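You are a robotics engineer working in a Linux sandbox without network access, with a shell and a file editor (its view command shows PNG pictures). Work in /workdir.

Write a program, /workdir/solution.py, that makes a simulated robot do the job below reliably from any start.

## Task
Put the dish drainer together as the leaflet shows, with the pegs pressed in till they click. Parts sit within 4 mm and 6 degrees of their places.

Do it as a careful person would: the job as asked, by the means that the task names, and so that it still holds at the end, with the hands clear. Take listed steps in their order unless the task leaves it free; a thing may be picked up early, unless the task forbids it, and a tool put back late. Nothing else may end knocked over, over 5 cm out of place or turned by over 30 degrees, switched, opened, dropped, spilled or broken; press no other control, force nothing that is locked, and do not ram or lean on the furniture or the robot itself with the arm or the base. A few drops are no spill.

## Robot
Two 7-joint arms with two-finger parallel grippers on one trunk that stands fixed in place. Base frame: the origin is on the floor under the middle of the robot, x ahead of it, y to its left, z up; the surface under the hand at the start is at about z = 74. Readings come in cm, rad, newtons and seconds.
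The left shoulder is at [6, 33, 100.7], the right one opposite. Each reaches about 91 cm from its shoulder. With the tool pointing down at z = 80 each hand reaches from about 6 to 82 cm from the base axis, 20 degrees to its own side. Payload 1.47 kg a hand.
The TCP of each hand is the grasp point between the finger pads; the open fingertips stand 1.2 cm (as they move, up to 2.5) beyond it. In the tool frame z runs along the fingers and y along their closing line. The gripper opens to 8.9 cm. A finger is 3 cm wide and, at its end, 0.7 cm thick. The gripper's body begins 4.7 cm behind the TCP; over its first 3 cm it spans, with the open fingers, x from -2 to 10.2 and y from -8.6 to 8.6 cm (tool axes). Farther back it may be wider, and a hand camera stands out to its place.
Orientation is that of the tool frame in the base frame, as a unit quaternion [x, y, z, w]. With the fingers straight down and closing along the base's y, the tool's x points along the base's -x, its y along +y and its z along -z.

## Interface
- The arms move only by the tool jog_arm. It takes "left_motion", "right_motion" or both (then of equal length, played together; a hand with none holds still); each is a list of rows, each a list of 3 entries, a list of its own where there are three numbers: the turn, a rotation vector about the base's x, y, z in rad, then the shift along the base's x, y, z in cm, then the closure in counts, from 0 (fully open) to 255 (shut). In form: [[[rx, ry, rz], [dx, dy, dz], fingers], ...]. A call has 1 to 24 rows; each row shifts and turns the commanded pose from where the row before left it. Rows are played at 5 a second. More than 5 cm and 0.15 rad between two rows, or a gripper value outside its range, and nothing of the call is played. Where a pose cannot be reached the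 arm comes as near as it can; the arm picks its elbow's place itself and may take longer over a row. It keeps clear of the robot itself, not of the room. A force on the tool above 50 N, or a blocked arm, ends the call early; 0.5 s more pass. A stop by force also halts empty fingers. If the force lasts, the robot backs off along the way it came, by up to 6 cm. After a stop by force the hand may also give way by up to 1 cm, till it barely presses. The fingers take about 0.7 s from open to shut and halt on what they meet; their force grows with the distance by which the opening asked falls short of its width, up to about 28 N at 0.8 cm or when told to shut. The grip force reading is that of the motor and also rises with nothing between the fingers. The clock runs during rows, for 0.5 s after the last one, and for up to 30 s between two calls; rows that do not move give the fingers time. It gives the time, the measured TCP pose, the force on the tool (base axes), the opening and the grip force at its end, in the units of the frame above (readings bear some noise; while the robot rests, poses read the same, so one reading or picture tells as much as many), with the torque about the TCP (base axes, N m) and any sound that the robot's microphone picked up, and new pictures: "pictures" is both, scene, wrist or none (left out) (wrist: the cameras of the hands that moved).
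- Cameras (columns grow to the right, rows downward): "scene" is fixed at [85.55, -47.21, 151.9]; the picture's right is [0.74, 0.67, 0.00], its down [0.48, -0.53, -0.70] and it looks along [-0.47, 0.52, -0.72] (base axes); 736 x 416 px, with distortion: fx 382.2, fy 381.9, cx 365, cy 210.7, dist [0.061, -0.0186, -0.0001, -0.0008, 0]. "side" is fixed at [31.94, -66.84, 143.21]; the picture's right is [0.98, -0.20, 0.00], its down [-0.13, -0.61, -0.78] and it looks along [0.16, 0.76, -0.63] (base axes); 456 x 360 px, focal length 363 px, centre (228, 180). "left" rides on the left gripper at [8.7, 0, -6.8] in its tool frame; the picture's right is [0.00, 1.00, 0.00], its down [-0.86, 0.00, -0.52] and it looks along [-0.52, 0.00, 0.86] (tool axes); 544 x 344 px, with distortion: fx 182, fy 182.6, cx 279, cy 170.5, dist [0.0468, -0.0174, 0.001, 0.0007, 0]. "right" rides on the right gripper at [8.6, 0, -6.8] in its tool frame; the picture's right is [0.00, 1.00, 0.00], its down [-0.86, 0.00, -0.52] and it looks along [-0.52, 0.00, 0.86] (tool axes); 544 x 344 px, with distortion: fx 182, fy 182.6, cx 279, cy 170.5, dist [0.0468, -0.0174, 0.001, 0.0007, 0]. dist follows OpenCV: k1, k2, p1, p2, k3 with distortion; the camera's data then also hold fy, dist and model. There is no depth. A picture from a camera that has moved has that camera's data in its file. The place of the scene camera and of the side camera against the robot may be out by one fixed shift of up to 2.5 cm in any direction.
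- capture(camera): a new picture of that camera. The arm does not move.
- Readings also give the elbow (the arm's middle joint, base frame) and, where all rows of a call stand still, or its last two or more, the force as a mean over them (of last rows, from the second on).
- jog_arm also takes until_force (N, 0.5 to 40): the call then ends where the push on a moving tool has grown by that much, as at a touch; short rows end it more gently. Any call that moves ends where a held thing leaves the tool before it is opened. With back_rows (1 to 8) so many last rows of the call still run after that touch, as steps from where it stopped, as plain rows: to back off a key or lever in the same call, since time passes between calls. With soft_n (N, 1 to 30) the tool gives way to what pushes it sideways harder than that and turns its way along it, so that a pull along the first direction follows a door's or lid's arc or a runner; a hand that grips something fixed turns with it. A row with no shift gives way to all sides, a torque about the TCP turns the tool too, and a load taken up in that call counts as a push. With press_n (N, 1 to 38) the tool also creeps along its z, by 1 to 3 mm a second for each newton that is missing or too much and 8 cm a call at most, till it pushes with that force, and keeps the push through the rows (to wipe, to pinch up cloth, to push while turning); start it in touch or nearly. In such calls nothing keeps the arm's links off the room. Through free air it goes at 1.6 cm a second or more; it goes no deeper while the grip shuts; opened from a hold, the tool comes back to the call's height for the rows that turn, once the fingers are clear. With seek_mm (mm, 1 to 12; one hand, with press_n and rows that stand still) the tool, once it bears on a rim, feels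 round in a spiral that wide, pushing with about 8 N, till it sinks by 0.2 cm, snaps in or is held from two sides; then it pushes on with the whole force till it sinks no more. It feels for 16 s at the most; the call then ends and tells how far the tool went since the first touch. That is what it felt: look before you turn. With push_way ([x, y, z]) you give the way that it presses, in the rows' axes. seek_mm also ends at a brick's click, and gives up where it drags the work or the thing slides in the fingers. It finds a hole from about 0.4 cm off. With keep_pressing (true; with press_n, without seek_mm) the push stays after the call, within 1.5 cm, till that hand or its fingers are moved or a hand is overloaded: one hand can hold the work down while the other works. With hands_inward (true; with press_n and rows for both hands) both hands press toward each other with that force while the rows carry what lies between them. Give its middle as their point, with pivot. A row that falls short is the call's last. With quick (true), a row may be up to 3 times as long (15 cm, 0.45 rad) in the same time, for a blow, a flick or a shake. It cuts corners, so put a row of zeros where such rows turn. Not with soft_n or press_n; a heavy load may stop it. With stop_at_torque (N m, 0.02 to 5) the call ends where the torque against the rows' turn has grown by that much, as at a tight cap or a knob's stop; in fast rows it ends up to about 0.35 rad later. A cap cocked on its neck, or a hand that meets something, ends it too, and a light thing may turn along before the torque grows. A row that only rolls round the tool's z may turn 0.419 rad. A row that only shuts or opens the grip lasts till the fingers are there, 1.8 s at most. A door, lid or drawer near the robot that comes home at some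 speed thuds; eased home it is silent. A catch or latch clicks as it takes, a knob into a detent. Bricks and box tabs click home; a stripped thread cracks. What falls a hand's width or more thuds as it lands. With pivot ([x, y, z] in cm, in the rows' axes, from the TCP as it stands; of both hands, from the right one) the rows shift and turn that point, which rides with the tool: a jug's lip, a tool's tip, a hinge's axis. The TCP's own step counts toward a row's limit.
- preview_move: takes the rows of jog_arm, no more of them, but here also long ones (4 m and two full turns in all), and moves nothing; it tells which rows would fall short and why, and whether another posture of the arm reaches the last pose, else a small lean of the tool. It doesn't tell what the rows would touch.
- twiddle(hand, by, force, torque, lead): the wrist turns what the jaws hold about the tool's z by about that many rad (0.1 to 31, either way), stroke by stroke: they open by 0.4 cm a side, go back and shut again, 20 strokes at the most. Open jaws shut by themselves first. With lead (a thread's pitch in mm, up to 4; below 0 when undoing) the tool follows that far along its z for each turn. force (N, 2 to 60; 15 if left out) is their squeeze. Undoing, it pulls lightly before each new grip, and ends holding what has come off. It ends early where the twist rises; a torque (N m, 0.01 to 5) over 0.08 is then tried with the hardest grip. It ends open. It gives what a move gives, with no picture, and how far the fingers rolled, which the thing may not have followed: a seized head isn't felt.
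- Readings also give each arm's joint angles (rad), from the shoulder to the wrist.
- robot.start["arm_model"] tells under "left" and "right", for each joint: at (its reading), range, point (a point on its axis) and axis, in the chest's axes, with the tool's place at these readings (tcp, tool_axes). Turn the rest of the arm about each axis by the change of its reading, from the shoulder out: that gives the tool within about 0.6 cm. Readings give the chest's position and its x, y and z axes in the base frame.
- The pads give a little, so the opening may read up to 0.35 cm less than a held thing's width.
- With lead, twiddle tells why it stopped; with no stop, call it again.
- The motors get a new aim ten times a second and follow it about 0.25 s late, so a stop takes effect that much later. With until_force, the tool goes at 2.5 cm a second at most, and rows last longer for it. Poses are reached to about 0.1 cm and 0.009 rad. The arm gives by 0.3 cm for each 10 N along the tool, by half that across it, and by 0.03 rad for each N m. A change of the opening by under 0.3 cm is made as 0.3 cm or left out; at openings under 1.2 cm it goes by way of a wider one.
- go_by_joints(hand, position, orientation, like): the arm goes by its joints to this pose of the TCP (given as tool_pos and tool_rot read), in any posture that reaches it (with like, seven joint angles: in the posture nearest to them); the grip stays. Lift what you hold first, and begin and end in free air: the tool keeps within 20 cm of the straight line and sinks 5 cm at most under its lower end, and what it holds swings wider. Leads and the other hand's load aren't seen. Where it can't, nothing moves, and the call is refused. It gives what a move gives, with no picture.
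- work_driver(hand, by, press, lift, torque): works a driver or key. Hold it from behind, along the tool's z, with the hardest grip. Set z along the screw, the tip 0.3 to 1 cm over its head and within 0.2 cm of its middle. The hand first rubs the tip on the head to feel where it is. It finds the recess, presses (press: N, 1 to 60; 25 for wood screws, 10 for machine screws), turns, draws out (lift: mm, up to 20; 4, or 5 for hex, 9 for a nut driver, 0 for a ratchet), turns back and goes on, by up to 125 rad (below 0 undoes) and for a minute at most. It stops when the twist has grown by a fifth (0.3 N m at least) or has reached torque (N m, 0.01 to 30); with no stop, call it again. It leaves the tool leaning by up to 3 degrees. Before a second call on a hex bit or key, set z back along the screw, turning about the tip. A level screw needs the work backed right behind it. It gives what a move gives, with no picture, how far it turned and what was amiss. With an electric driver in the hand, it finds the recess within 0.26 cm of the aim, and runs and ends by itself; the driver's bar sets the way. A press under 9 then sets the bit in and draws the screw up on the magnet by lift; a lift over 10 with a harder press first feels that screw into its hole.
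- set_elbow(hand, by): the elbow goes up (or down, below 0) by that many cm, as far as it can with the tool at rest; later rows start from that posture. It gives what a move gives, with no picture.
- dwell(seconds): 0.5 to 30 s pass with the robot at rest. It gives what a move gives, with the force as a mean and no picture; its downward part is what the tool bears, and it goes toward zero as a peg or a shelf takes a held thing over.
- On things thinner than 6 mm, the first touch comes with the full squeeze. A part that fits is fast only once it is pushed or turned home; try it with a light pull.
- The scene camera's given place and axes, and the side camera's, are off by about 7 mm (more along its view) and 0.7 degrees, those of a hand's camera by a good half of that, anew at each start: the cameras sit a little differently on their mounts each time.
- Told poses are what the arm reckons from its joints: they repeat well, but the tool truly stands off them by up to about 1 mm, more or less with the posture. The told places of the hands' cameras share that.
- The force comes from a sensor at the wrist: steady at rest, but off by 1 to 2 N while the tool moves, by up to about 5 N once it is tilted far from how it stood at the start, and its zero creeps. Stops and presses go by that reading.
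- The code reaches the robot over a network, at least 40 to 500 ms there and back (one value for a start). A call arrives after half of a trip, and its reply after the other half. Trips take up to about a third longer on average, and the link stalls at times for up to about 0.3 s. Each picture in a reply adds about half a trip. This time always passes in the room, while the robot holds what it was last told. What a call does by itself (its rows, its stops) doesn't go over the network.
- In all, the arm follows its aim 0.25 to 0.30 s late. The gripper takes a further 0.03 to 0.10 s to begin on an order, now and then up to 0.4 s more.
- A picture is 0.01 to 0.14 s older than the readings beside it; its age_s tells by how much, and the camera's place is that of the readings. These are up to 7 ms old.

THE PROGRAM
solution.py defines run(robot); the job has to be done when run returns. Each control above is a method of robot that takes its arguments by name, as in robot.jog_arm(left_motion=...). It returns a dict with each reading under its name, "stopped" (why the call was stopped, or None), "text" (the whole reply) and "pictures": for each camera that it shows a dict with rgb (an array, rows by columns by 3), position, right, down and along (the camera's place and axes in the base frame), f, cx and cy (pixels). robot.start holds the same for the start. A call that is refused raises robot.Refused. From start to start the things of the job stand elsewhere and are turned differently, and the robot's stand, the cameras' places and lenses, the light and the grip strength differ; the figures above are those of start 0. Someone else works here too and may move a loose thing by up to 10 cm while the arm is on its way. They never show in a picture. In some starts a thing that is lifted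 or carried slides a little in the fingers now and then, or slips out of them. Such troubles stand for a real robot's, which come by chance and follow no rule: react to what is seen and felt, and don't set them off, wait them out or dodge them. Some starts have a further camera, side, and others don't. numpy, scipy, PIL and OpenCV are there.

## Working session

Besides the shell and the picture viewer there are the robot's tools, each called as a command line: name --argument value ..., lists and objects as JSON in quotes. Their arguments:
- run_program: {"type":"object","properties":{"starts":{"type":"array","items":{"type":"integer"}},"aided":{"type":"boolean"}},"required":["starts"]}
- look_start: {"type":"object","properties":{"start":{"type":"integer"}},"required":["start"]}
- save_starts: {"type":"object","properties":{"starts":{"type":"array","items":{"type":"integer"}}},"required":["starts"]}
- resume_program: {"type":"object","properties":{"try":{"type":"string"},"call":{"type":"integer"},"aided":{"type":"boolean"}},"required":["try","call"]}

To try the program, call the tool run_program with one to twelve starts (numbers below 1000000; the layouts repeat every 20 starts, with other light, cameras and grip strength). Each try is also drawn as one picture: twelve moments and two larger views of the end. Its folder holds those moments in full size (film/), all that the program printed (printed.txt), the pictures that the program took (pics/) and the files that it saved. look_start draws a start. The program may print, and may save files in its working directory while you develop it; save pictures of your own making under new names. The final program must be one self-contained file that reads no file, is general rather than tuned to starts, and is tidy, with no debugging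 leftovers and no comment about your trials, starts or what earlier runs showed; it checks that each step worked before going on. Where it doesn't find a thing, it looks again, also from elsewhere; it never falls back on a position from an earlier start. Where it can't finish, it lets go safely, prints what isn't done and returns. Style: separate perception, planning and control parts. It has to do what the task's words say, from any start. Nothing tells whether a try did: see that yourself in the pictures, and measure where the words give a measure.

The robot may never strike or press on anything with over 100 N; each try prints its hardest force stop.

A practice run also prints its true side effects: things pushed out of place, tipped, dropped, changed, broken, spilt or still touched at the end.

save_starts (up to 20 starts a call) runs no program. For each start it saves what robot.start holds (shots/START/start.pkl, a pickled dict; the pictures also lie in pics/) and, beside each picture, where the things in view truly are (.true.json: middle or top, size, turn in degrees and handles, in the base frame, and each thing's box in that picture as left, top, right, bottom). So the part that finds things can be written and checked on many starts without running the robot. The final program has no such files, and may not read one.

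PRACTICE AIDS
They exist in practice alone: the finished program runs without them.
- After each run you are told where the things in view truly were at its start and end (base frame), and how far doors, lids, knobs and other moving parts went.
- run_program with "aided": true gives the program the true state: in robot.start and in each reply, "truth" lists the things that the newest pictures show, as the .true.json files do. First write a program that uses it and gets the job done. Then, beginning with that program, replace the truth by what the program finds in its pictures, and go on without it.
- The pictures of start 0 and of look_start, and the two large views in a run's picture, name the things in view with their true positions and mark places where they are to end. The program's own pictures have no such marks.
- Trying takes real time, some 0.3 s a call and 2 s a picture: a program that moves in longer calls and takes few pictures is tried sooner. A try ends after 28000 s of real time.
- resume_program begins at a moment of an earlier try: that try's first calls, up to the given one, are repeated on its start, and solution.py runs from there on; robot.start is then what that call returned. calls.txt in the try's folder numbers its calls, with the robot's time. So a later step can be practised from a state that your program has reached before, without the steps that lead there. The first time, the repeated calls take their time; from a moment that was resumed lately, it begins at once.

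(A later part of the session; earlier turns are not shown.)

```bash
cd /workdir; cat src/b_kit.py
```

```text
# ========================================================================= the kit and the gripper
# A part's frame has its origin in the middle of its underside, z up, and y the way the fingers close on it.

@dataclass(eq=False)
class Kind:
    name: str
    shade: str                  # what it looks like
    size: tuple                 # along x, y, z
    pieces: list                # convex pieces whose union gives the outline
    cloud: np.ndarray           # surface points, for clearance
    core: np.ndarray            # points within the outline, for searching
    turns: tuple                # turns about z that leave the part looking the same
    entry: float                # how far it sinks from first meeting its seat till it is home
    hold: tuple                 # the point that goes between the pads for fitting it
    width: float                # between the pads there
    depths: tuple               # how far the fingertips may pass that point, best first
    pinches: list               # (point, axis, width) wherever it can be gripped; the pads close along the axis,
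    rod: bool = False           # or across it if the part is a round rod

    @property
    def middle(self):
        return np.array([0, 0, self.size[2] / 2])


WALL = 0.28                     # of the cup and of the spout
WIRE_RADIUS = 0.3
HOOP_BEND = 2.0


def pinches(xs, ys, zs, axis, width):
    return [(point, np.eye(3)["xyz".index(axis)], width) for point in grid(xs, ys, zs)]


def prism(outline_xz, y_low, y_high):
    return np.array([(x, y, z) for x, z in outline_xz for y in (y_low, y_high)], float)


def hoop_kind(name, half_span, height):
    top, bend = height - WIRE_RADIUS, HOOP_BEND
    leg = [(half_span, 0, z) for z in span(0, top - bend, 0.5)[:-1]]
    arc = [(half_span - bend + bend * math.cos(a), 0, top - bend + bend * math.sin(a)) for a in span(0, math.pi / 2, 0.25)[:-1]]
    half = np.array(leg + arc + [(x, 0, top) for x in span(half_span - bend, 0, 0.5)])
    wire = np.r_[half, half[-2::-1] * (-1, 1, 1)]
    straight_bar = half_span - bend - 1.0
    return Kind(name, "chrome", (2 * (half_span + WIRE_RADIUS), 0.6, height), [wire],
                cloud=np.concatenate([wire + (0, y, z) for y, z in ((WIRE_RADIUS, 0), (-WIRE_RADIUS, 0), (0, WIRE_RADIUS))]),
                core=wire, turns=(0, 180), entry=1.9, hold=(0, 0, top), width=0.6, depths=(1.8, 1.4, 1.0), rod=True,
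                pinches=(pinches((-half_span, half_span), (0,), span(0.6, top - bend - 1.0, 1.2), "z", 0.6)
                         + pinches(span(-straight_bar, straight_bar, 1.3), (0,), (top,), "x", 0.6)))


def spout_kind():
    wall = [(-2.7, 0), (2.7, 0), (2.7, 0.9), (0.2, 2.05), (-2.7, 2.05)]
    ear = [(-2.7, 0), (-2.35, 0), (-2.35, 2.05), (-2.7, 2.05)]
    pieces = [grid((-2.7, 2.7), (-1.7, 1.7), (0, 0.3)), prism(wall, 1.4, 1.7), prism(wall, -1.7, -1.4),
              prism(ear, 1.4, 2.4), prism(ear, -2.4, -1.4)]
    cloud = grid(span(-2.7, 2.7, 0.45), span(-1.7, 1.7, 0.45), span(0, 2.1, 0.45))
    cloud = cloud[((abs(cloud[:, 1]) == 1.7) | (cloud[:, 2] == 0)) & (cloud[:, 2] < 2.35 - 0.46 * cloud[:, 0])]
    core = grid(span(-2.4, 2.4, 0.6), span(-1.4, 1.4, 0.7), (0.3, 1.0, 1.7))
    return Kind("spout", "green", (5.4, 4.8, 2.2), pieces, cloud=np.r_[cloud, grid((-2.7, -2.4), (-2.4, 2.4), span(0, 2.1, 0.45))],
                core=np.r_[core[core[:, 2] < 2.0 - 0.46 * core[:, 0]], grid((-2.5,), (-2.1, 2.1), (0.3, 1.0, 1.7))],
                turns=(0,), entry=2.3, hold=(0.3, 0, 1.3), width=3.4, depths=(1.0, 0.6, 0.2),
                pinches=(pinches((-0.4, 0.4, 1.2), (0,), (0.6, 1.2), "y", 3.4) + pinches((-0.4, 0.4, 1.2), (-1.55, 1.55), (1.3,), "y", WALL)
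                         + pinches((0,), (0,), (0.3,), "x", 5.4) + pinches((-1.2,), (-1.4, 1.4), (1.03,), "z", 2.05)
                         + pinches((-2.0, 2.0), (0,), (0.15,), "z", WALL)))


def cup_kind():
    corner = 0.55
    outline = np.concatenate([ring(corner, 0)[np.arange(4 * k, 4 * k + 5) % 16] + (sx * (4.45 - corner), sy * (2.75 - corner), 0)
                              for k, (sx, sy) in enumerate(((1, 1), (-1, 1), (-1, -1), (1, -1)))])
    return Kind("cup", "green", (9.0, 5.6, 9.5), [np.r_[outline, outline + 9.4 * UP]],
                cloud=box_skin((-4.5, 4.5), (-2.8, 2.8), (9.5, 0)), core=box_skin((-4.1, 4.1), (-2.4, 2.4), (0.4, 9.1), 1.0),
                turns=(0, 180), entry=1.6, hold=(0, 0, 7.8), width=5.6, depths=(1.6, 0.8),
                pinches=(pinches((-2.5, 0, 2.5), (0,), (1.7, 4.75, 7.8), "y", 5.6)
                         + pinches((-4.36, 4.36), (-0.6, 0, 0.6), (8.9,), "x", WALL) + pinches((-2.3, 2.3), (-2.66, 2.66), (8.9,), "y", WALL)))


def divider_kind():
    plate = [(-2.38, 0), (2.38, 0), (2.38, 8.9), (1.35, 9.45), (-1.35, 9.45), (-2.38, 8.9)]
    tab = [(-1.35, 8.0), (1.35, 8.0), (1.35, 10.85), (1.0, 11.15), (-1.0, 11.15), (-1.35, 10.85)]
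    return Kind("divider", "cream", (4.8, 0.3, 11.2), [prism(plate, -0.15, 0.15), prism(tab, -0.15, 0.15)],
                cloud=np.r_[box_skin((-2.4, 2.4), (-0.15, 0.15), (0, 9.0)), box_skin((-1.4, 1.4), (-0.15, 0.15), (9.0, 11.2))],
                core=np.r_[grid(span(-2.1, 2.1, 0.7), (0,), span(0.3, 8.7, 0.7)), grid(span(-1, 1, 0.7), (0,), (9.4, 10.1, 10.8))],
                turns=(0, 180), entry=9.2, hold=(0, 0, 10.3), width=0.3, depths=(1.3, 0.7, 0.3),
                pinches=(pinches((0,), (0,), span(0.8, 8.0, 1.2), "x", 4.76) + pinches((0,), (0,), (11.0,), "x", 2.7)
                         + pinches((-1.5, 1.5), (0,), (1.0, 4.5, 8.0), "y", 0.3) + pinches((0,), (0,), (0.9, 10.3), "y", 0.3)))


def peg_kind():
    pieces = [np.r_[ring(0.3, 0), ring(0.4, 0.15), ring(0.4, 1.7)],
              np.r_[ring(0.95, 1.6), ring(0.95, 1.85), ring(0.65, 2.3)],
              np.r_[ring(0.66, 1.7), ring(0.6, 10.8), ring(0.45, 11.2), ring(0.2, 11.4)]]
    return Kind("peg", "green", (1.9, 1.9, 11.4), pieces,
                cloud=np.concatenate([ring(0.65 if z > 1.5 else 0.4, z, 6) for z in span(0, 11.4, 0.6)] + [ring(0.95, 1.7, 10)]),
                core=np.concatenate([grid((0,), (0,), span(0.2, 11.2, 0.5)), ring(0.7, 1.8, 4)] + [ring(0.35, z, 3) for z in span(2.5, 10.5, 1)]),
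                turns=tuple(range(0, 360, 30)), entry=1.6, hold=(0, 0, 9.7), width=1.25, depths=(1.4,), rod=True,
                pinches=pinches((0,), (0,), span(4.0, 10.4, 1.1), "z", 1.25))


SPOUT, CUP, DIVIDER, PEG = spout_kind(), cup_kind(), divider_kind(), peg_kind()
TALL_HOOP, LOW_HOOP = hoop_kind("tall hoop", 5.5, 9.8), hoop_kind("low hoop", 3.8, 6.4)
HOOPS = (TALL_HOOP, LOW_HOOP)

# The drainer's base: its x points to the end with the notch and the cup's collar.
BASE_HALF = (16.0, 10.5)
BASE_FLOOR, BASE_RIM, COLLAR_TOP, BORE_TOP, SOCKET_TOP = 0.88, 3.2, 2.4, 2.6, 2.8
TALL_XS, LOW_XS, PEG_XS = (-13.5, -9.9, -6.3, -2.7), (0.9, 4.5), (-11.5, -3.0, 5.5)
HOOP_Y, PEG_Y, NOTCH_Y = 3.0, -7.47, -5.5
COLLAR = (11.2, 4.2)
BORES = np.r_[grid(TALL_XS, (HOOP_Y + 5.5, HOOP_Y - 5.5), (BORE_TOP,)),
              grid(LOW_XS, (HOOP_Y + 3.8, HOOP_Y - 3.8), (BORE_TOP,)), grid(PEG_XS, (PEG_Y,), (BORE_TOP,))]
BORE_RADII = np.array([0.36] * 12 + [0.46] * 3)

# The leaflet's steps: each part with its seat in the base's frame.
STEPS = ([(SPOUT, upright(17.9, NOTCH_Y, 1.0, 0))]
         + [(TALL_HOOP, upright(x, HOOP_Y, BASE_FLOOR, 90)) for x in TALL_XS]
         + [(LOW_HOOP, upright(x, HOOP_Y, BASE_FLOOR, 90)) for x in LOW_XS]
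         + [(CUP, upright(*COLLAR, BASE_FLOOR, 90)), (DIVIDER, upright(*COLLAR, 1.3, 0))]
         + [(PEG, upright(x, PEG_Y, 1.3, 0)) for x in PEG_XS])


def base_cloud():
    faces = ((BASE_HALF, (0, BASE_RIM)), (np.subtract(BASE_HALF, 0.42), (BASE_RIM - 0.6, BASE_RIM)))
    walls = np.concatenate([box_skin((-x, x), (-y, y), zs, 0.6, lid=False) for (x, y), zs in faces])
    walls = walls[(walls[:, 0] < 15.5) | (abs(walls[:, 1] - NOTCH_Y) > 1.8)]
    sockets = [ring(2.1 * radius, z, 8) + (x, y, 0) for (x, y, _), radius in zip(BORES, BORE_RADII) for z in (1.8, SOCKET_TOP)]
    collar = box_skin((-3.15, 3.15), (-4.85, 4.85), (1.6, COLLAR_TOP), 0.6, lid=False) + (*COLLAR, 0)
    return np.concatenate([walls, collar] + sockets)


BASE_CLOUD = base_cloud()


def rectangle_marks(centre, half, z, corner, step):
    """Rows of a point on a level rectangle's sides, away from the corners, and the outward direction there."""
    marks = []
    for axis, sign in itertools.product((0, 1), (1, -1)):
        out, along = sign * np.eye(3)[axis], np.eye(3)[1 - axis]
        marks += [((*centre, z) + half[axis] * out + t * along, out)
                  for t in span(corner - half[1 - axis], half[1 - axis] - corner, step)]
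    return np.array(marks)


# The light top faces of the rim and of the collar.
RIM_LINE, COLLAR_LINE = ((0, 0), (15.82, 10.28), BASE_RIM + 0.05), (COLLAR, (3.05, 4.75), COLLAR_TOP)
BASE_LINES = np.r_[rectangle_marks(*RIM_LINE, 1.5, 1.0), rectangle_marks(*COLLAR_LINE, 0.9, 1.0)]
BASE_LINES = BASE_LINES[(BASE_LINES[:, 0, 0] < 15.5) | (abs(BASE_LINES[:, 0, 1] - NOTCH_Y) > 3.2)]
BASE_GLINTS = np.concatenate([rectangle_marks(*line, 0.2, 0.3)[:, 0] for line in (RIM_LINE, COLLAR_LINE)]
                             + [ring(radius + 0.2, 0.1, 10) + bore for bore, radius in zip(BORES, BORE_RADII)])

# The two boards that the parts come on: x along the long side, pointing away from the robot.
BOARD_HALF, BOARD_TOP = (15.0, 11.5), 0.9
BOARD_EDGES = rectangle_marks((0, 0), BOARD_HALF, BOARD_TOP, 0.8, 1.0)
HOOP_SLOTS = [upright(x, y, BOARD_TOP, 0) for x in (-7.6, 7.6) for y in (-7.5, 0, 7.5)]
DIVIDER_SLOT = upright(-9.97, -5.5, BOARD_TOP, 90)
PEG_HOLDERS = [upright(11.02, y, BOARD_TOP + 0.2, 0) for y in (8.0, 1.5, -5.0)]
HOOP_RAILS = np.concatenate([carry(slot, box_skin((-6.7, 6.7), (-0.9, 0.9), (0, 2.4), 0.7)) for slot in HOOP_SLOTS])
CUP_BOARD_HOLDERS = np.concatenate([carry(DIVIDER_SLOT, box_skin((-2.8, 2.8), (-0.7, 0.7), (0, 2.5)))]
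                                   + [carry(holder, box_skin((-0.9, 0.9), (-0.9, 0.9), (0, 1.8))) for holder in PEG_HOLDERS])

# The leaflet leans back from its foot; x points away from the robot.
LEAFLET_CLOUD = np.array([(0.59 * s, y, 0.81 * s) for s in span(0, 33, 1.0) for y in span(-21.5, 21.5, 1.0)])
LEAFLET_TILES = [np.array([(0.59 * s, y, 0.81 * s) for s in (low, low + 6) for y in (left, left + 7.5)])
                 for low in range(-1, 30, 6) for left in np.arange(-22.5, 22, 7.5)]

LEAFLET_HEIGHT, PARTS_HEIGHT = 27.0, 12.6

FULL_OPENING = 8.9
CAMERA_IN_TOOL = np.array([8.65, 0.0, -6.8])
CAMERA_LEAN = 31.0
WRIST_SWEEP = np.r_[ring(12.5, -21, 12), ring(12.5, -28, 12)]      # the wrist joint stands off the tool's axis, to any side


def fingertip(opening):
    """How far the fingertips stand beyond the TCP."""
    return math.sqrt(5.2 ** 2 - (opening / 2 - 1) ** 2) - 2.7


def gripper_boxes(opening):
    """The hand as boxes in the tool frame."""
    inner, tip = opening / 2, fingertip(opening)
    knee = np.array([inner + 1.4, tip - 4.6])
    corner = np.array([np.interp(opening, (0.7, 4.6, 8.9), values) for values in ((5.7, 7.3, 8.8), (-4.0, -5.3, -7.3))])
    side = [((-1.5, inner, tip - 1.0), (1.5, inner + 0.75, tip)), ((-1.5, inner, -5.0), (1.5, inner + 1.4, tip - 1.0))]
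    for k in range(6):
        (y0, z0), y1 = knee + (corner - knee) * k / 6, knee[0] + (corner[0] - knee[0]) * (k + 1) / 6
        side.append(((-1.5, y0, -9.0), (1.5, y1, z0)))
    other = [((low[0], -high[1], low[2]), (high[0], -low[1], high[2])) for low, high in side]
    body = [((-2.4, -5.4, -8.0), (2.4, 5.4, -4.7)), ((-3.8, -5.4, -19.0), (3.8, 5.4, -8.0)),
            ((-6.2, -1.6, -13.3), (-3.0, 1.6, -7.6)), ((-5.5, -5.5, -32.0), (5.5, 5.5, -19.0)),
            ((3.5, -1.0, -13.2), (8.0, 1.0, -9.0)), ((7.0, -1.8, -10.7), (10.9, 1.8, -6.3))]
    return np.array(side + other + body)


def hand_cloud(opening):
    """Points on the hand's surface in the tool frame, close together on the fingers."""
    return np.concatenate([box_skin(*box.T, 0.6 if box[1, 2] > -2 else 1.5) for box in gripper_boxes(opening)])


@dataclass(eq=False)
class Part:
    kind: Kind
    pose: np.ndarray
    seat: np.ndarray = None     # its pose in the base's frame, once it is fitted
    in_holder: bool = False

    @property
    def centre(self):
        return carry(self.pose, self.kind.middle)

    @property
    def astray(self):
        """True for a loose part that doesn't stand as it was laid out."""
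        return self.seat is None and not self.in_holder and (self.kind not in (CUP, SPOUT) or tilt_of(self.pose) > 30)


@dataclass
class World:
    """What is known of the work table. A part that a hand holds isn't among the parts."""
    table: float = 74.0
    unknown: float = LEAFLET_HEIGHT     # how high things that haven't been found yet may stand
    base: np.ndarray = None
    hoop_board: np.ndarray = None
    cup_board: np.ndarray = None
    leaflet: np.ndarray = None
    parts: list = field(default_factory=list)

    def move_base(self, pose):
        self.base = self.flat(pose)
        for part in self.seated():
            part.pose = self.base @ part.seat

    def flat(self, pose):
        return upright(*pose[:2, 3], self.table, yaw_of(pose))

    def seated(self):
        return [part for part in self.parts if part.seat is not None]

    def loose(self, *kinds):
        return [part for part in self.parts if part.seat is None and part.kind in kinds]

    def free_bores(self):
        feet = [carry(part.seat, foot) for part in self.seated() if part.kind in (PEG, *HOOPS)
                for foot in (part.kind.pieces[0][0], part.kind.pieces[0][-1])]
        return [k for k, bore in enumerate(BORES) if all(norm((foot - bore)[:2]) > 1 for foot in feet)]

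    def empty_holders(self):
        """(the kinds that it is for, pose) of each holder in which no part is known to stand."""
        holders = ([(HOOPS, self.hoop_board @ slot) for slot in HOOP_SLOTS] + [((DIVIDER,), self.cup_board @ DIVIDER_SLOT)]
                   + [((PEG,), self.cup_board @ holder) for holder in PEG_HOLDERS])
        return [(kinds, pose) for kinds, pose in holders if all(gap(part.pose, pose) > 3 for part in self.parts if part.in_holder)]

    def floor(self, points, margin=0.0):
        """Height of the surface under each point, or within the margin beside it."""
        height = np.full(len(points), self.table)
        for pose, half, top in ((self.hoop_board, BOARD_HALF, BOARD_TOP), (self.cup_board, BOARD_HALF, BOARD_TOP),
                                (self.base, BASE_HALF, BASE_FLOOR)):
            if pose is not None:
                height[np.all(abs(carry(inv(pose), points)[:, :2]) < np.add(half, margin), axis=1)] = self.table + top
        return height

    def rested(self, kind, pose):
        """The pose, raised if the part would else reach into the surface under it."""
        points = carry(pose, kind.cloud)
        return raised(pose, np.clip(np.sort(self.floor(points) - points[:, 2])[-4], 0, 0.3))

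    def open_steps(self):
        return [(kind, seat) for kind, seat in STEPS
                if not any(part.kind is kind and gap(part.seat, seat) < 0.1 for part in self.seated())]

    def add_found(self, kind, pose):
        """Takes note of a part that was missing. It counts as fitted if it has fallen right into a seat."""
        for seat in (seat @ turn("z", angle) for step, seat in self.open_steps() if step is kind for angle in kind.turns):
            offset = carry(pose, kind.middle) - carry(self.base @ seat, kind.middle)
            if norm(offset[:2]) < 0.45 and offset[2] < 0.25 and (tilt_of(pose) if kind is PEG else angle_between(pose, self.base @ seat)) < 7:
                self.parts.append(Part(kind, self.base @ seat, seat))
                return
        self.parts.append(Part(kind, self.rested(kind, pose)))

    def lookalikes(self, kind, but=()):
        """Points on the known things that could be taken for a part of this kind."""
        things = [(part.pose, part.kind.cloud) for part in self.parts if part.kind.shade == kind.shade and part not in but]
        things += [(self.base, BASE_GLINTS)] if kind in HOOPS else []
        return np.concatenate([carry(pose, cloud) for pose, cloud in things] + [np.zeros((0, 3))])

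    def part_cloud(self, but=()):
        return np.concatenate([carry(part.pose, part.kind.cloud) for part in self.parts if part not in but] + [np.zeros((1, 3))])

    def obstacles(self, but=()):
        things = [(self.hoop_board, HOOP_RAILS), (self.cup_board, CUP_BOARD_HOLDERS), (self.leaflet, LEAFLET_CLOUD), (self.base, BASE_CLOUD)]
        return np.concatenate([carry(pose, cloud) for pose, cloud in things if pose is not None] + [self.part_cloud(but)])
```

```bash
cd /workdir; grep -n '^def \|^class ' src/c_perception.py; awk '/^def (find_anyhow|scatter|lying|rests)/{p=1} p' src/c_perception.py | head -150
```

```text
9:def ramp(values, low, high):
13:def over_grain(values):
18:class Camera:
25:class View:
129:def peaks(rows):
137:def square_to(vectors):
144:class Marks:
165:class Fit:
176:def solve(misfit, state, spread):
187:def adjust(pose, sight, spread, reaches):
200:def bore_marks(view, base, bores, reach, cloud=None):
220:def level_profiles(view, image, pose, lines, ticks):
229:def rim_marks(view, base, reach, cloud=None):
241:def fit_base(views, base, bores, cloud, load, reaches):
252:def calibrate(views, base):
277:def profiles_across(view, image, pixels, normals, ticks):
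284:def edge_marks(view, pose, points, normals, reach, shade, noise):
302:def fit_board(views, board, cloud=None):
318:def outline(view, kind, pose):
342:def wire_marks(view, kind, pose, reach, cloud, above):
369:def part_marks(view, kind, pose, reach, cloud=None, above=-1.0):
378:def fit_part(views, kind, pose, pivot, spread, reaches, cloud=None, above=-1.0):
393:def likelier(expected, *others):
399:def fit_upright(views, kind, pose, cloud):
408:def fit_free(views, world, kind, pose, cloud, reaches=(1.2, 0.6, 0.3)):
421:def offset_between(kind, a, b):
426:def fit_in_hand(own, others, kind, held, pivot, cloud):
454:class Survey:
493:def learn_table(views, table):
504:def rectangle_probes(shade, half, height):
512:def find_rectangles(survey, shade, half, height, count):
518:def find_leaflet(views, table):
530:def orient_base(views, pose):
538:def presence(views, kind, pose):
548:def stances(kind):
556:def parts_in_holders(views, board, kinds, holders):
568:def find_free(views, world, kind, centre, radius):
590:class Volume:
653:def upended(kind, pose):
657:def mouth_contrast(views, pose, cloud):
670:def find_anyhow(views, world, kind, centre, radius):
def find_anyhow(views, world, kind, centre, radius):
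    """The best Fit for a part that lies in whatever attitude within `radius` of `centre`."""
    leaflet = [] if world.leaflet is None else carry(world.leaflet, LEAFLET_TILES)
    views = [view.without(world.lookalikes(kind)).without_solids(leaflet) for view in views]
    poses = Volume(views, world, kind.shade, centre, radius).search(kind, 6)
    if kind in (PEG, SPOUT):
        poses += [upended(kind, pose) for pose in poses[:3]]
    fits = [fit_free(views, world, kind, pose, world.obstacles(), (0.7, 0.4, 0.25)) for pose in poses]
    if kind is CUP and max(fit.share for fit in fits) < 0.7:       # a box fills much the same space whichever side is up
        poses = [pose @ shift(*kind.middle) @ turn(axis, 90) @ shift(*-kind.middle) for pose in poses[:3] for axis in "xyz"]
        fits += [fit_free(views, world, kind, pose, world.obstacles(), (2.5, 2.0, 1.2, 0.7, 0.4, 0.25)) for pose in poses]
    best = max(fits, key=lambda fit: fit.share * min(fit.matched, 120))
    if kind is CUP:
        best.pose = max(best.pose, upended(kind, best.pose), key=lambda pose: mouth_contrast(views, pose, world.obstacles()))
    dbg(' anyhow', kind.name, [(f.matched, f.sought) for f in fits], brief(kind, best.pose))  #DBG
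    return best
```

```bash
cd /workdir; cat dev/s1.py; cat dev/off.py; cat dev/hooks.py | head -120
```

```text
from off import *
import off
from multiprocessing import Pool
D['echo']=False
C,_=pickle.load(open('search.pkl','rb'))
def spot_of(g):
    A=np.zeros((3,3)); b=np.zeros(3)
    for s in g:
        d=rotation(np.array(s['pic']['right'])*math.radians(VIEW_AIM))@np.array(s['pic']['along']); M=np.eye(3)-np.outer(d,d); A+=M; b+=M@np.array(s['pic']['position'])
    return np.linalg.solve(A,b)
def case(i):
    name,g,t=C[i]; return world_of(g[0]),[view2(s) for s in g],KN[t['name']][0],np.array(t['centre']),spot_of(g),g[0]['tag'].endswith('close')
def one(i):
    w,vs,k,c,spot,close=case(i); t0=time.time()
    if close and norm((spot-c)[:2])>7: spot=c+(2,2,0)
    f=find_anyhow(vs,w,k,spot,10 if close else 22); e=norm(carry(f.pose,k.middle)-c)
    return i,close,e,f.share,f.matched,time.time()-t0
if __name__=='__main__':
    idx=[i for i in range(len(C)) if re.search(sys.argv[1],C[i][2]['name']) and i not in (38,69,71)]
    R=Pool(2).map(one,idx,1)
    for cl in (False,True):
        print('close' if cl else 'search',' '.join(f"{i}:{s:.2f}"+(f'(X{e:.0f})' if e>0.7 else '') for i,c,e,s,m,t in R if c==cl))
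    print('time',np.mean([r[-1] for r in R]))
import sys,time; sys.path.insert(0,'/workdir/dev')
from sh import *
exec(''.join(open('/workdir/'+f).read() for f in ['src/a_geom.py','src/b_kit.py','src/c_perception.py','src/d_plan.py','src/e_control.py','src/f_job.py','dev/truthworld.py','dev/hooks.py']))
np.set_printoptions(precision=3,suppress=True,linewidth=200)
D['echo']=True
CAM={'left':Camera(),'right':Camera()}
def view(s):
    v=View(s['pic'],s['tool'],s['opening'],CAM[s['hand']]); v.s=s; return v
def setup(sh):
    B={}
    for h in CAM:
        CAM[h]=Camera(); learn_table([view(s) for s in sh if s['tag']=='over' and s['hand']==h],74)
        vs=[view(s) for s in sh if s['tag']=='calib' and s['hand']==h]; B[h]=calibrate(vs,tbase(vs[0].s))
    return B
def show(v,marks,pose,size=150,sc=3):
    u=v.project(carry(pose,marks.points)) if len(marks.points) else v.project(pose[:3,3][None]); im=draw(v,u,(255,0,0),sc=sc); draw(v,marks.pixels,(0,255,255),im,sc)
    c=((u.min(0)+u.max(0))/2*sc).astype(int); return cv2.getRectSubPix(im,(size*sc,size*sc),(float(c[0]),float(c[1])))
def tbase(s):
    t=[t for t in s['truth'] if t['name']=='drainer base'][0]; return upright(*t['centre'][:2],74,t['yaw'])
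def draw(v,pts,col,im=None,sc=3,box=None):
    if im is None: im=cv2.resize(v.s['pic']['rgb'],None,fx=sc,fy=sc,interpolation=cv2.INTER_CUBIC)
    for u in pts:
        if np.isfinite(u).all() and abs(u).max()<5000: cv2.circle(im,(int((u[0]+0.5)*sc*4),int((u[1]+0.5)*sc*4)),4,col,-1,cv2.LINE_AA,2)
    return im
def old(run):
    out=[]
    for s in pickle.load(open(f'/workdir/runs/{run:03d}_start0/shots.pkl','rb')):
        h=s['cam']; r=s['read']; out.append(dict(tag=s['tag'],hand=h,pic=s['pic'],truth=s['truth'],tool=frame(Rotation.from_quat(r[h+'_tool_rot']).as_matrix(),r[h+'_tool_pos']),opening=r[h+'_opening']))
    return out

KINDS={k.name:k for k,_ in STEPS}
def view2(s):
    if 'rgb' not in s['pic']: s['pic']['rgb']=cv2.imdecode(np.frombuffer(s['pic']['png'],np.uint8),1)
    v=View(s['pic'],s['tool'],s['opening'],Camera(s['mount'],np.r_[HUE_AXES@s['tab'][:2],s['tab'][2]] if 'cast' in s else s['tab'],True)); v.s=s; return v
def world_of(s):
    d=dict(s['world']); d['parts']=[Part(KINDS[n],p,seat,h) for n,p,seat,h in d['parts']]; return World(unknown=0,**d)
import pickle,traceback,io
np.set_printoptions(precision=2,suppress=True,linewidth=220)
D=dict(tag='',step='',shots=[],truth=[],all={},calls=0,t=0,log=[],echo=False,early=[])
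def dbg(*a):
    s=' '.join(str(round(float(x),3) if isinstance(x,(float,np.floating)) else x) for x in a); D['log'].append(s)
    if D['echo']: print(s)
def tag(t): D['tag']=t
def dbg_call(link,control,arguments):
    D['calls']+=1; r=link.readings; D['t']=r['time']
    for h in ('left','right'):
        if r[h+'_elbow'][2]<112 and (h+'_motion' in arguments or arguments.get('hand')==h): dbg('  ELBOW',D['calls'],D['tag'],control,h,r[h+'_elbow'],r[h+'_joint angles'])
    for h in ('left','right'):
        j=r[h+'_joint angles']; fl=bool(max(abs(j[2]),abs(j[4]))>1.8)
        if fl!=D.get('fl'+h,False): D['fl'+h]=fl; dbg('  FLIP',fl,D['calls'],D['tag'],control,h,r[h+'_tool_pos'],D.get('j'+h),j)
        D['j'+h]=j
    if r.get('heard'): dbg('  HEARD',r['heard'],'call',D['calls'],D['tag'])
    if r['stopped'] and 'as much as was asked' not in r['stopped']: dbg('  STOP',D['calls'],D['tag'],r['stopped'][:230],r['left_opening'],r['right_opening'],r['left_tool_pos'],r['right_tool_pos'])
def snap():
    w=D.get('world')
    return w and dict(base=w.base,hoop_board=w.hoop_board,cup_board=w.cup_board,leaflet=w.leaflet,parts=[(p.kind.name,p.pose,p.seat,p.in_holder) for p in w.parts])
def dbg_shot(arm,p):
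    D['calls']+=1; q={k:v for k,v in p.items() if k!='rgb'}; q['png']=cv2.imencode('.png',p['rgb'])[1].tobytes()
    D['shots'].append(dict(tag=D['step']+D['tag'],hand=arm.hand,pic=q,truth=D['truth'],tool=arm.pose,opening=arm.opening,held=arm.held if arm.load else None,kind=arm.load and arm.load.name,call=D['calls'],world=snap(),mount=arm.camera.mount.copy(),tab=arm.camera.table.copy(),drop=D.get('drop')))
    if D['tag'] in('over','calib','board','rebase','search'): D['early'].extend(D['truth'])
    for t in D['truth']:
        if t['name'] not in KN or t['name'] in('cutlery cup','drain spout'):
            o=D['all'].get(t['name']); c=np.array(t.get('centre') or t.get('top') or [0,0,0])
            if o is not None and norm(o[0]-c)>0.8 and not (arm.load and KN.get(t['name'],[0])[0] is arm.load) and not o[1]: dbg('  MOVED',t['name'],o[0],c,t.get('yaw'),t.get('tilt'),D['step']+D['tag'],'call',D['calls'])
            D['all'][t['name']]=(c,bool(arm.load and KN.get(t['name'],[0])[0] is arm.load))
def true_of(kind,pose):
    c=[t for t in D['truth'] if t['name'] in KN and KN[t['name']][0] is kind]; mid=carry(pose,kind.middle)
    return min(c,key=lambda t:norm(np.array(t['centre'])-mid)) if c else None
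def brief(kind,pose):
    t=true_of(kind,pose)
    if t is None: return 'T-'
    d=np.array(t['centre'])-carry(pose,kind.middle); per=360 if kind is SPOUT else 180
    return f"T d={(d@pose[:3,:3]).round(2)} yaw={0 if kind is PEG else (t['yaw']+KN[t['name']][1]-yaw_of(pose)+per/2)%per-per/2:.1f} tilt={t.get('tilt')}/{tilt_of(pose):.1f}"+(' BAD' if norm(d)>0.35 else '')
def dbg_base(pose):
    for t in D['truth']:
        if t['name']=='drainer base': return f"T d={((np.array(t['centre'][:2])-pose[:2,3])@pose[:2,:2]).round(2)} yaw={(t['yaw']-yaw_of(pose)+180)%360-180:.1f}"
    return ''
def dbg_world(w):
    D['world']=w
    D['truth']=D['early'][::-1]; D['early']=[]; dbg('WORLD t',D['t'],len(w.parts),'base',dbg_base(w.base))
    for p in w.parts:
        if p.seat is None: dbg('  ',p.kind.name,p.pose[:3,3],brief(p.kind,p.pose))
    if D['truth'] and w.leaflet is not None:
        t=world_from(D['truth']).leaflet; dbg('   leaflet',None if t is None else (inv(t)@w.leaflet)[:2,3])
def dbg_part(s,part,fit): dbg(s,D['tag'],fit.matched,fit.sought,carry(inv(part.pose)@fit.pose,part.kind.middle)-part.kind.middle,brief(part.kind,fit.pose))
def dbg_fits(held,k,*fits):
    D['fits']=' '.join(f"| {f.matched}/{f.sought} {carry(inv(held)@f.pose,k.middle)-k.middle} {np.degrees(rotvec(inv(held)@f.pose))[:2].round(1)}" for f in fits)
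def dbg_hand(giver,plan):
    dbg('== hand over to',plan.arm.hand,f"cost {plan.cost:.1f} fitting {plan.hold.fitting} w {plan.hold.width} at {plan.hold.point} leans {180-tilt_of(plan.target@giver.hold.tool_in_part):.0f} {180-tilt_of(plan.target@plan.hold.tool_in_part):.0f} call {D['calls']}")
def dbg_held(arm,fit):
    dbg(' held',D['tag'],round(arm.opening,2),'prior',brief(arm.load,arm.pose@arm.held),D.pop('fits',f'{fit.matched}/{fit.sought}'),'->',brief(arm.load,arm.pose@fit.pose))
def dbg_step(job,part,plan):
    D['step']=f"{len(job.world.seated())}{part.kind.name[:3]}_"
    dbg('==',D['step'],plan.arm.hand,f"cost {plan.cost:.1f} lean {180-tilt_of(part.pose@plan.hold.tool_in_part):.0f} w {plan.hold.width} at {plan.hold.point} fitting {plan.hold.fitting} aside {plan.target is not None} t {D['t']} call {D['calls']}")
def dbg_in(arm,target,what):
    dbg(' in',np.array(what),(inv(target)@arm.pose@arm.held)[:3,3],'call',D['calls'])
def dbg_trouble(job,trouble): dbg('TROUBLE',D['step']+D['tag'],trouble,'call',D['calls']); D['step']+='R'
class Spy:
    def __init__(s,r): s.r=r; s.start=r.start; s.Refused=r.Refused
    def __getattr__(s,n): return getattr(s.r,n)
    def capture(s,**k):
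        r=s.r.capture(**k); D['truth']=r.get('truth') or []; return r
_run=run
def run(robot):
    try: _run(Spy(robot))
    except Exception: dbg(traceback.format_exc()); raise
    finally:
        dbg('END t',D['t'],'calls',D['calls'],'pics',len(D['shots']))
        pickle.dump(D['shots'],open('shots.pkl','wb')); open('log.txt','w').write('\n'.join(D['log'])+'\n')
```

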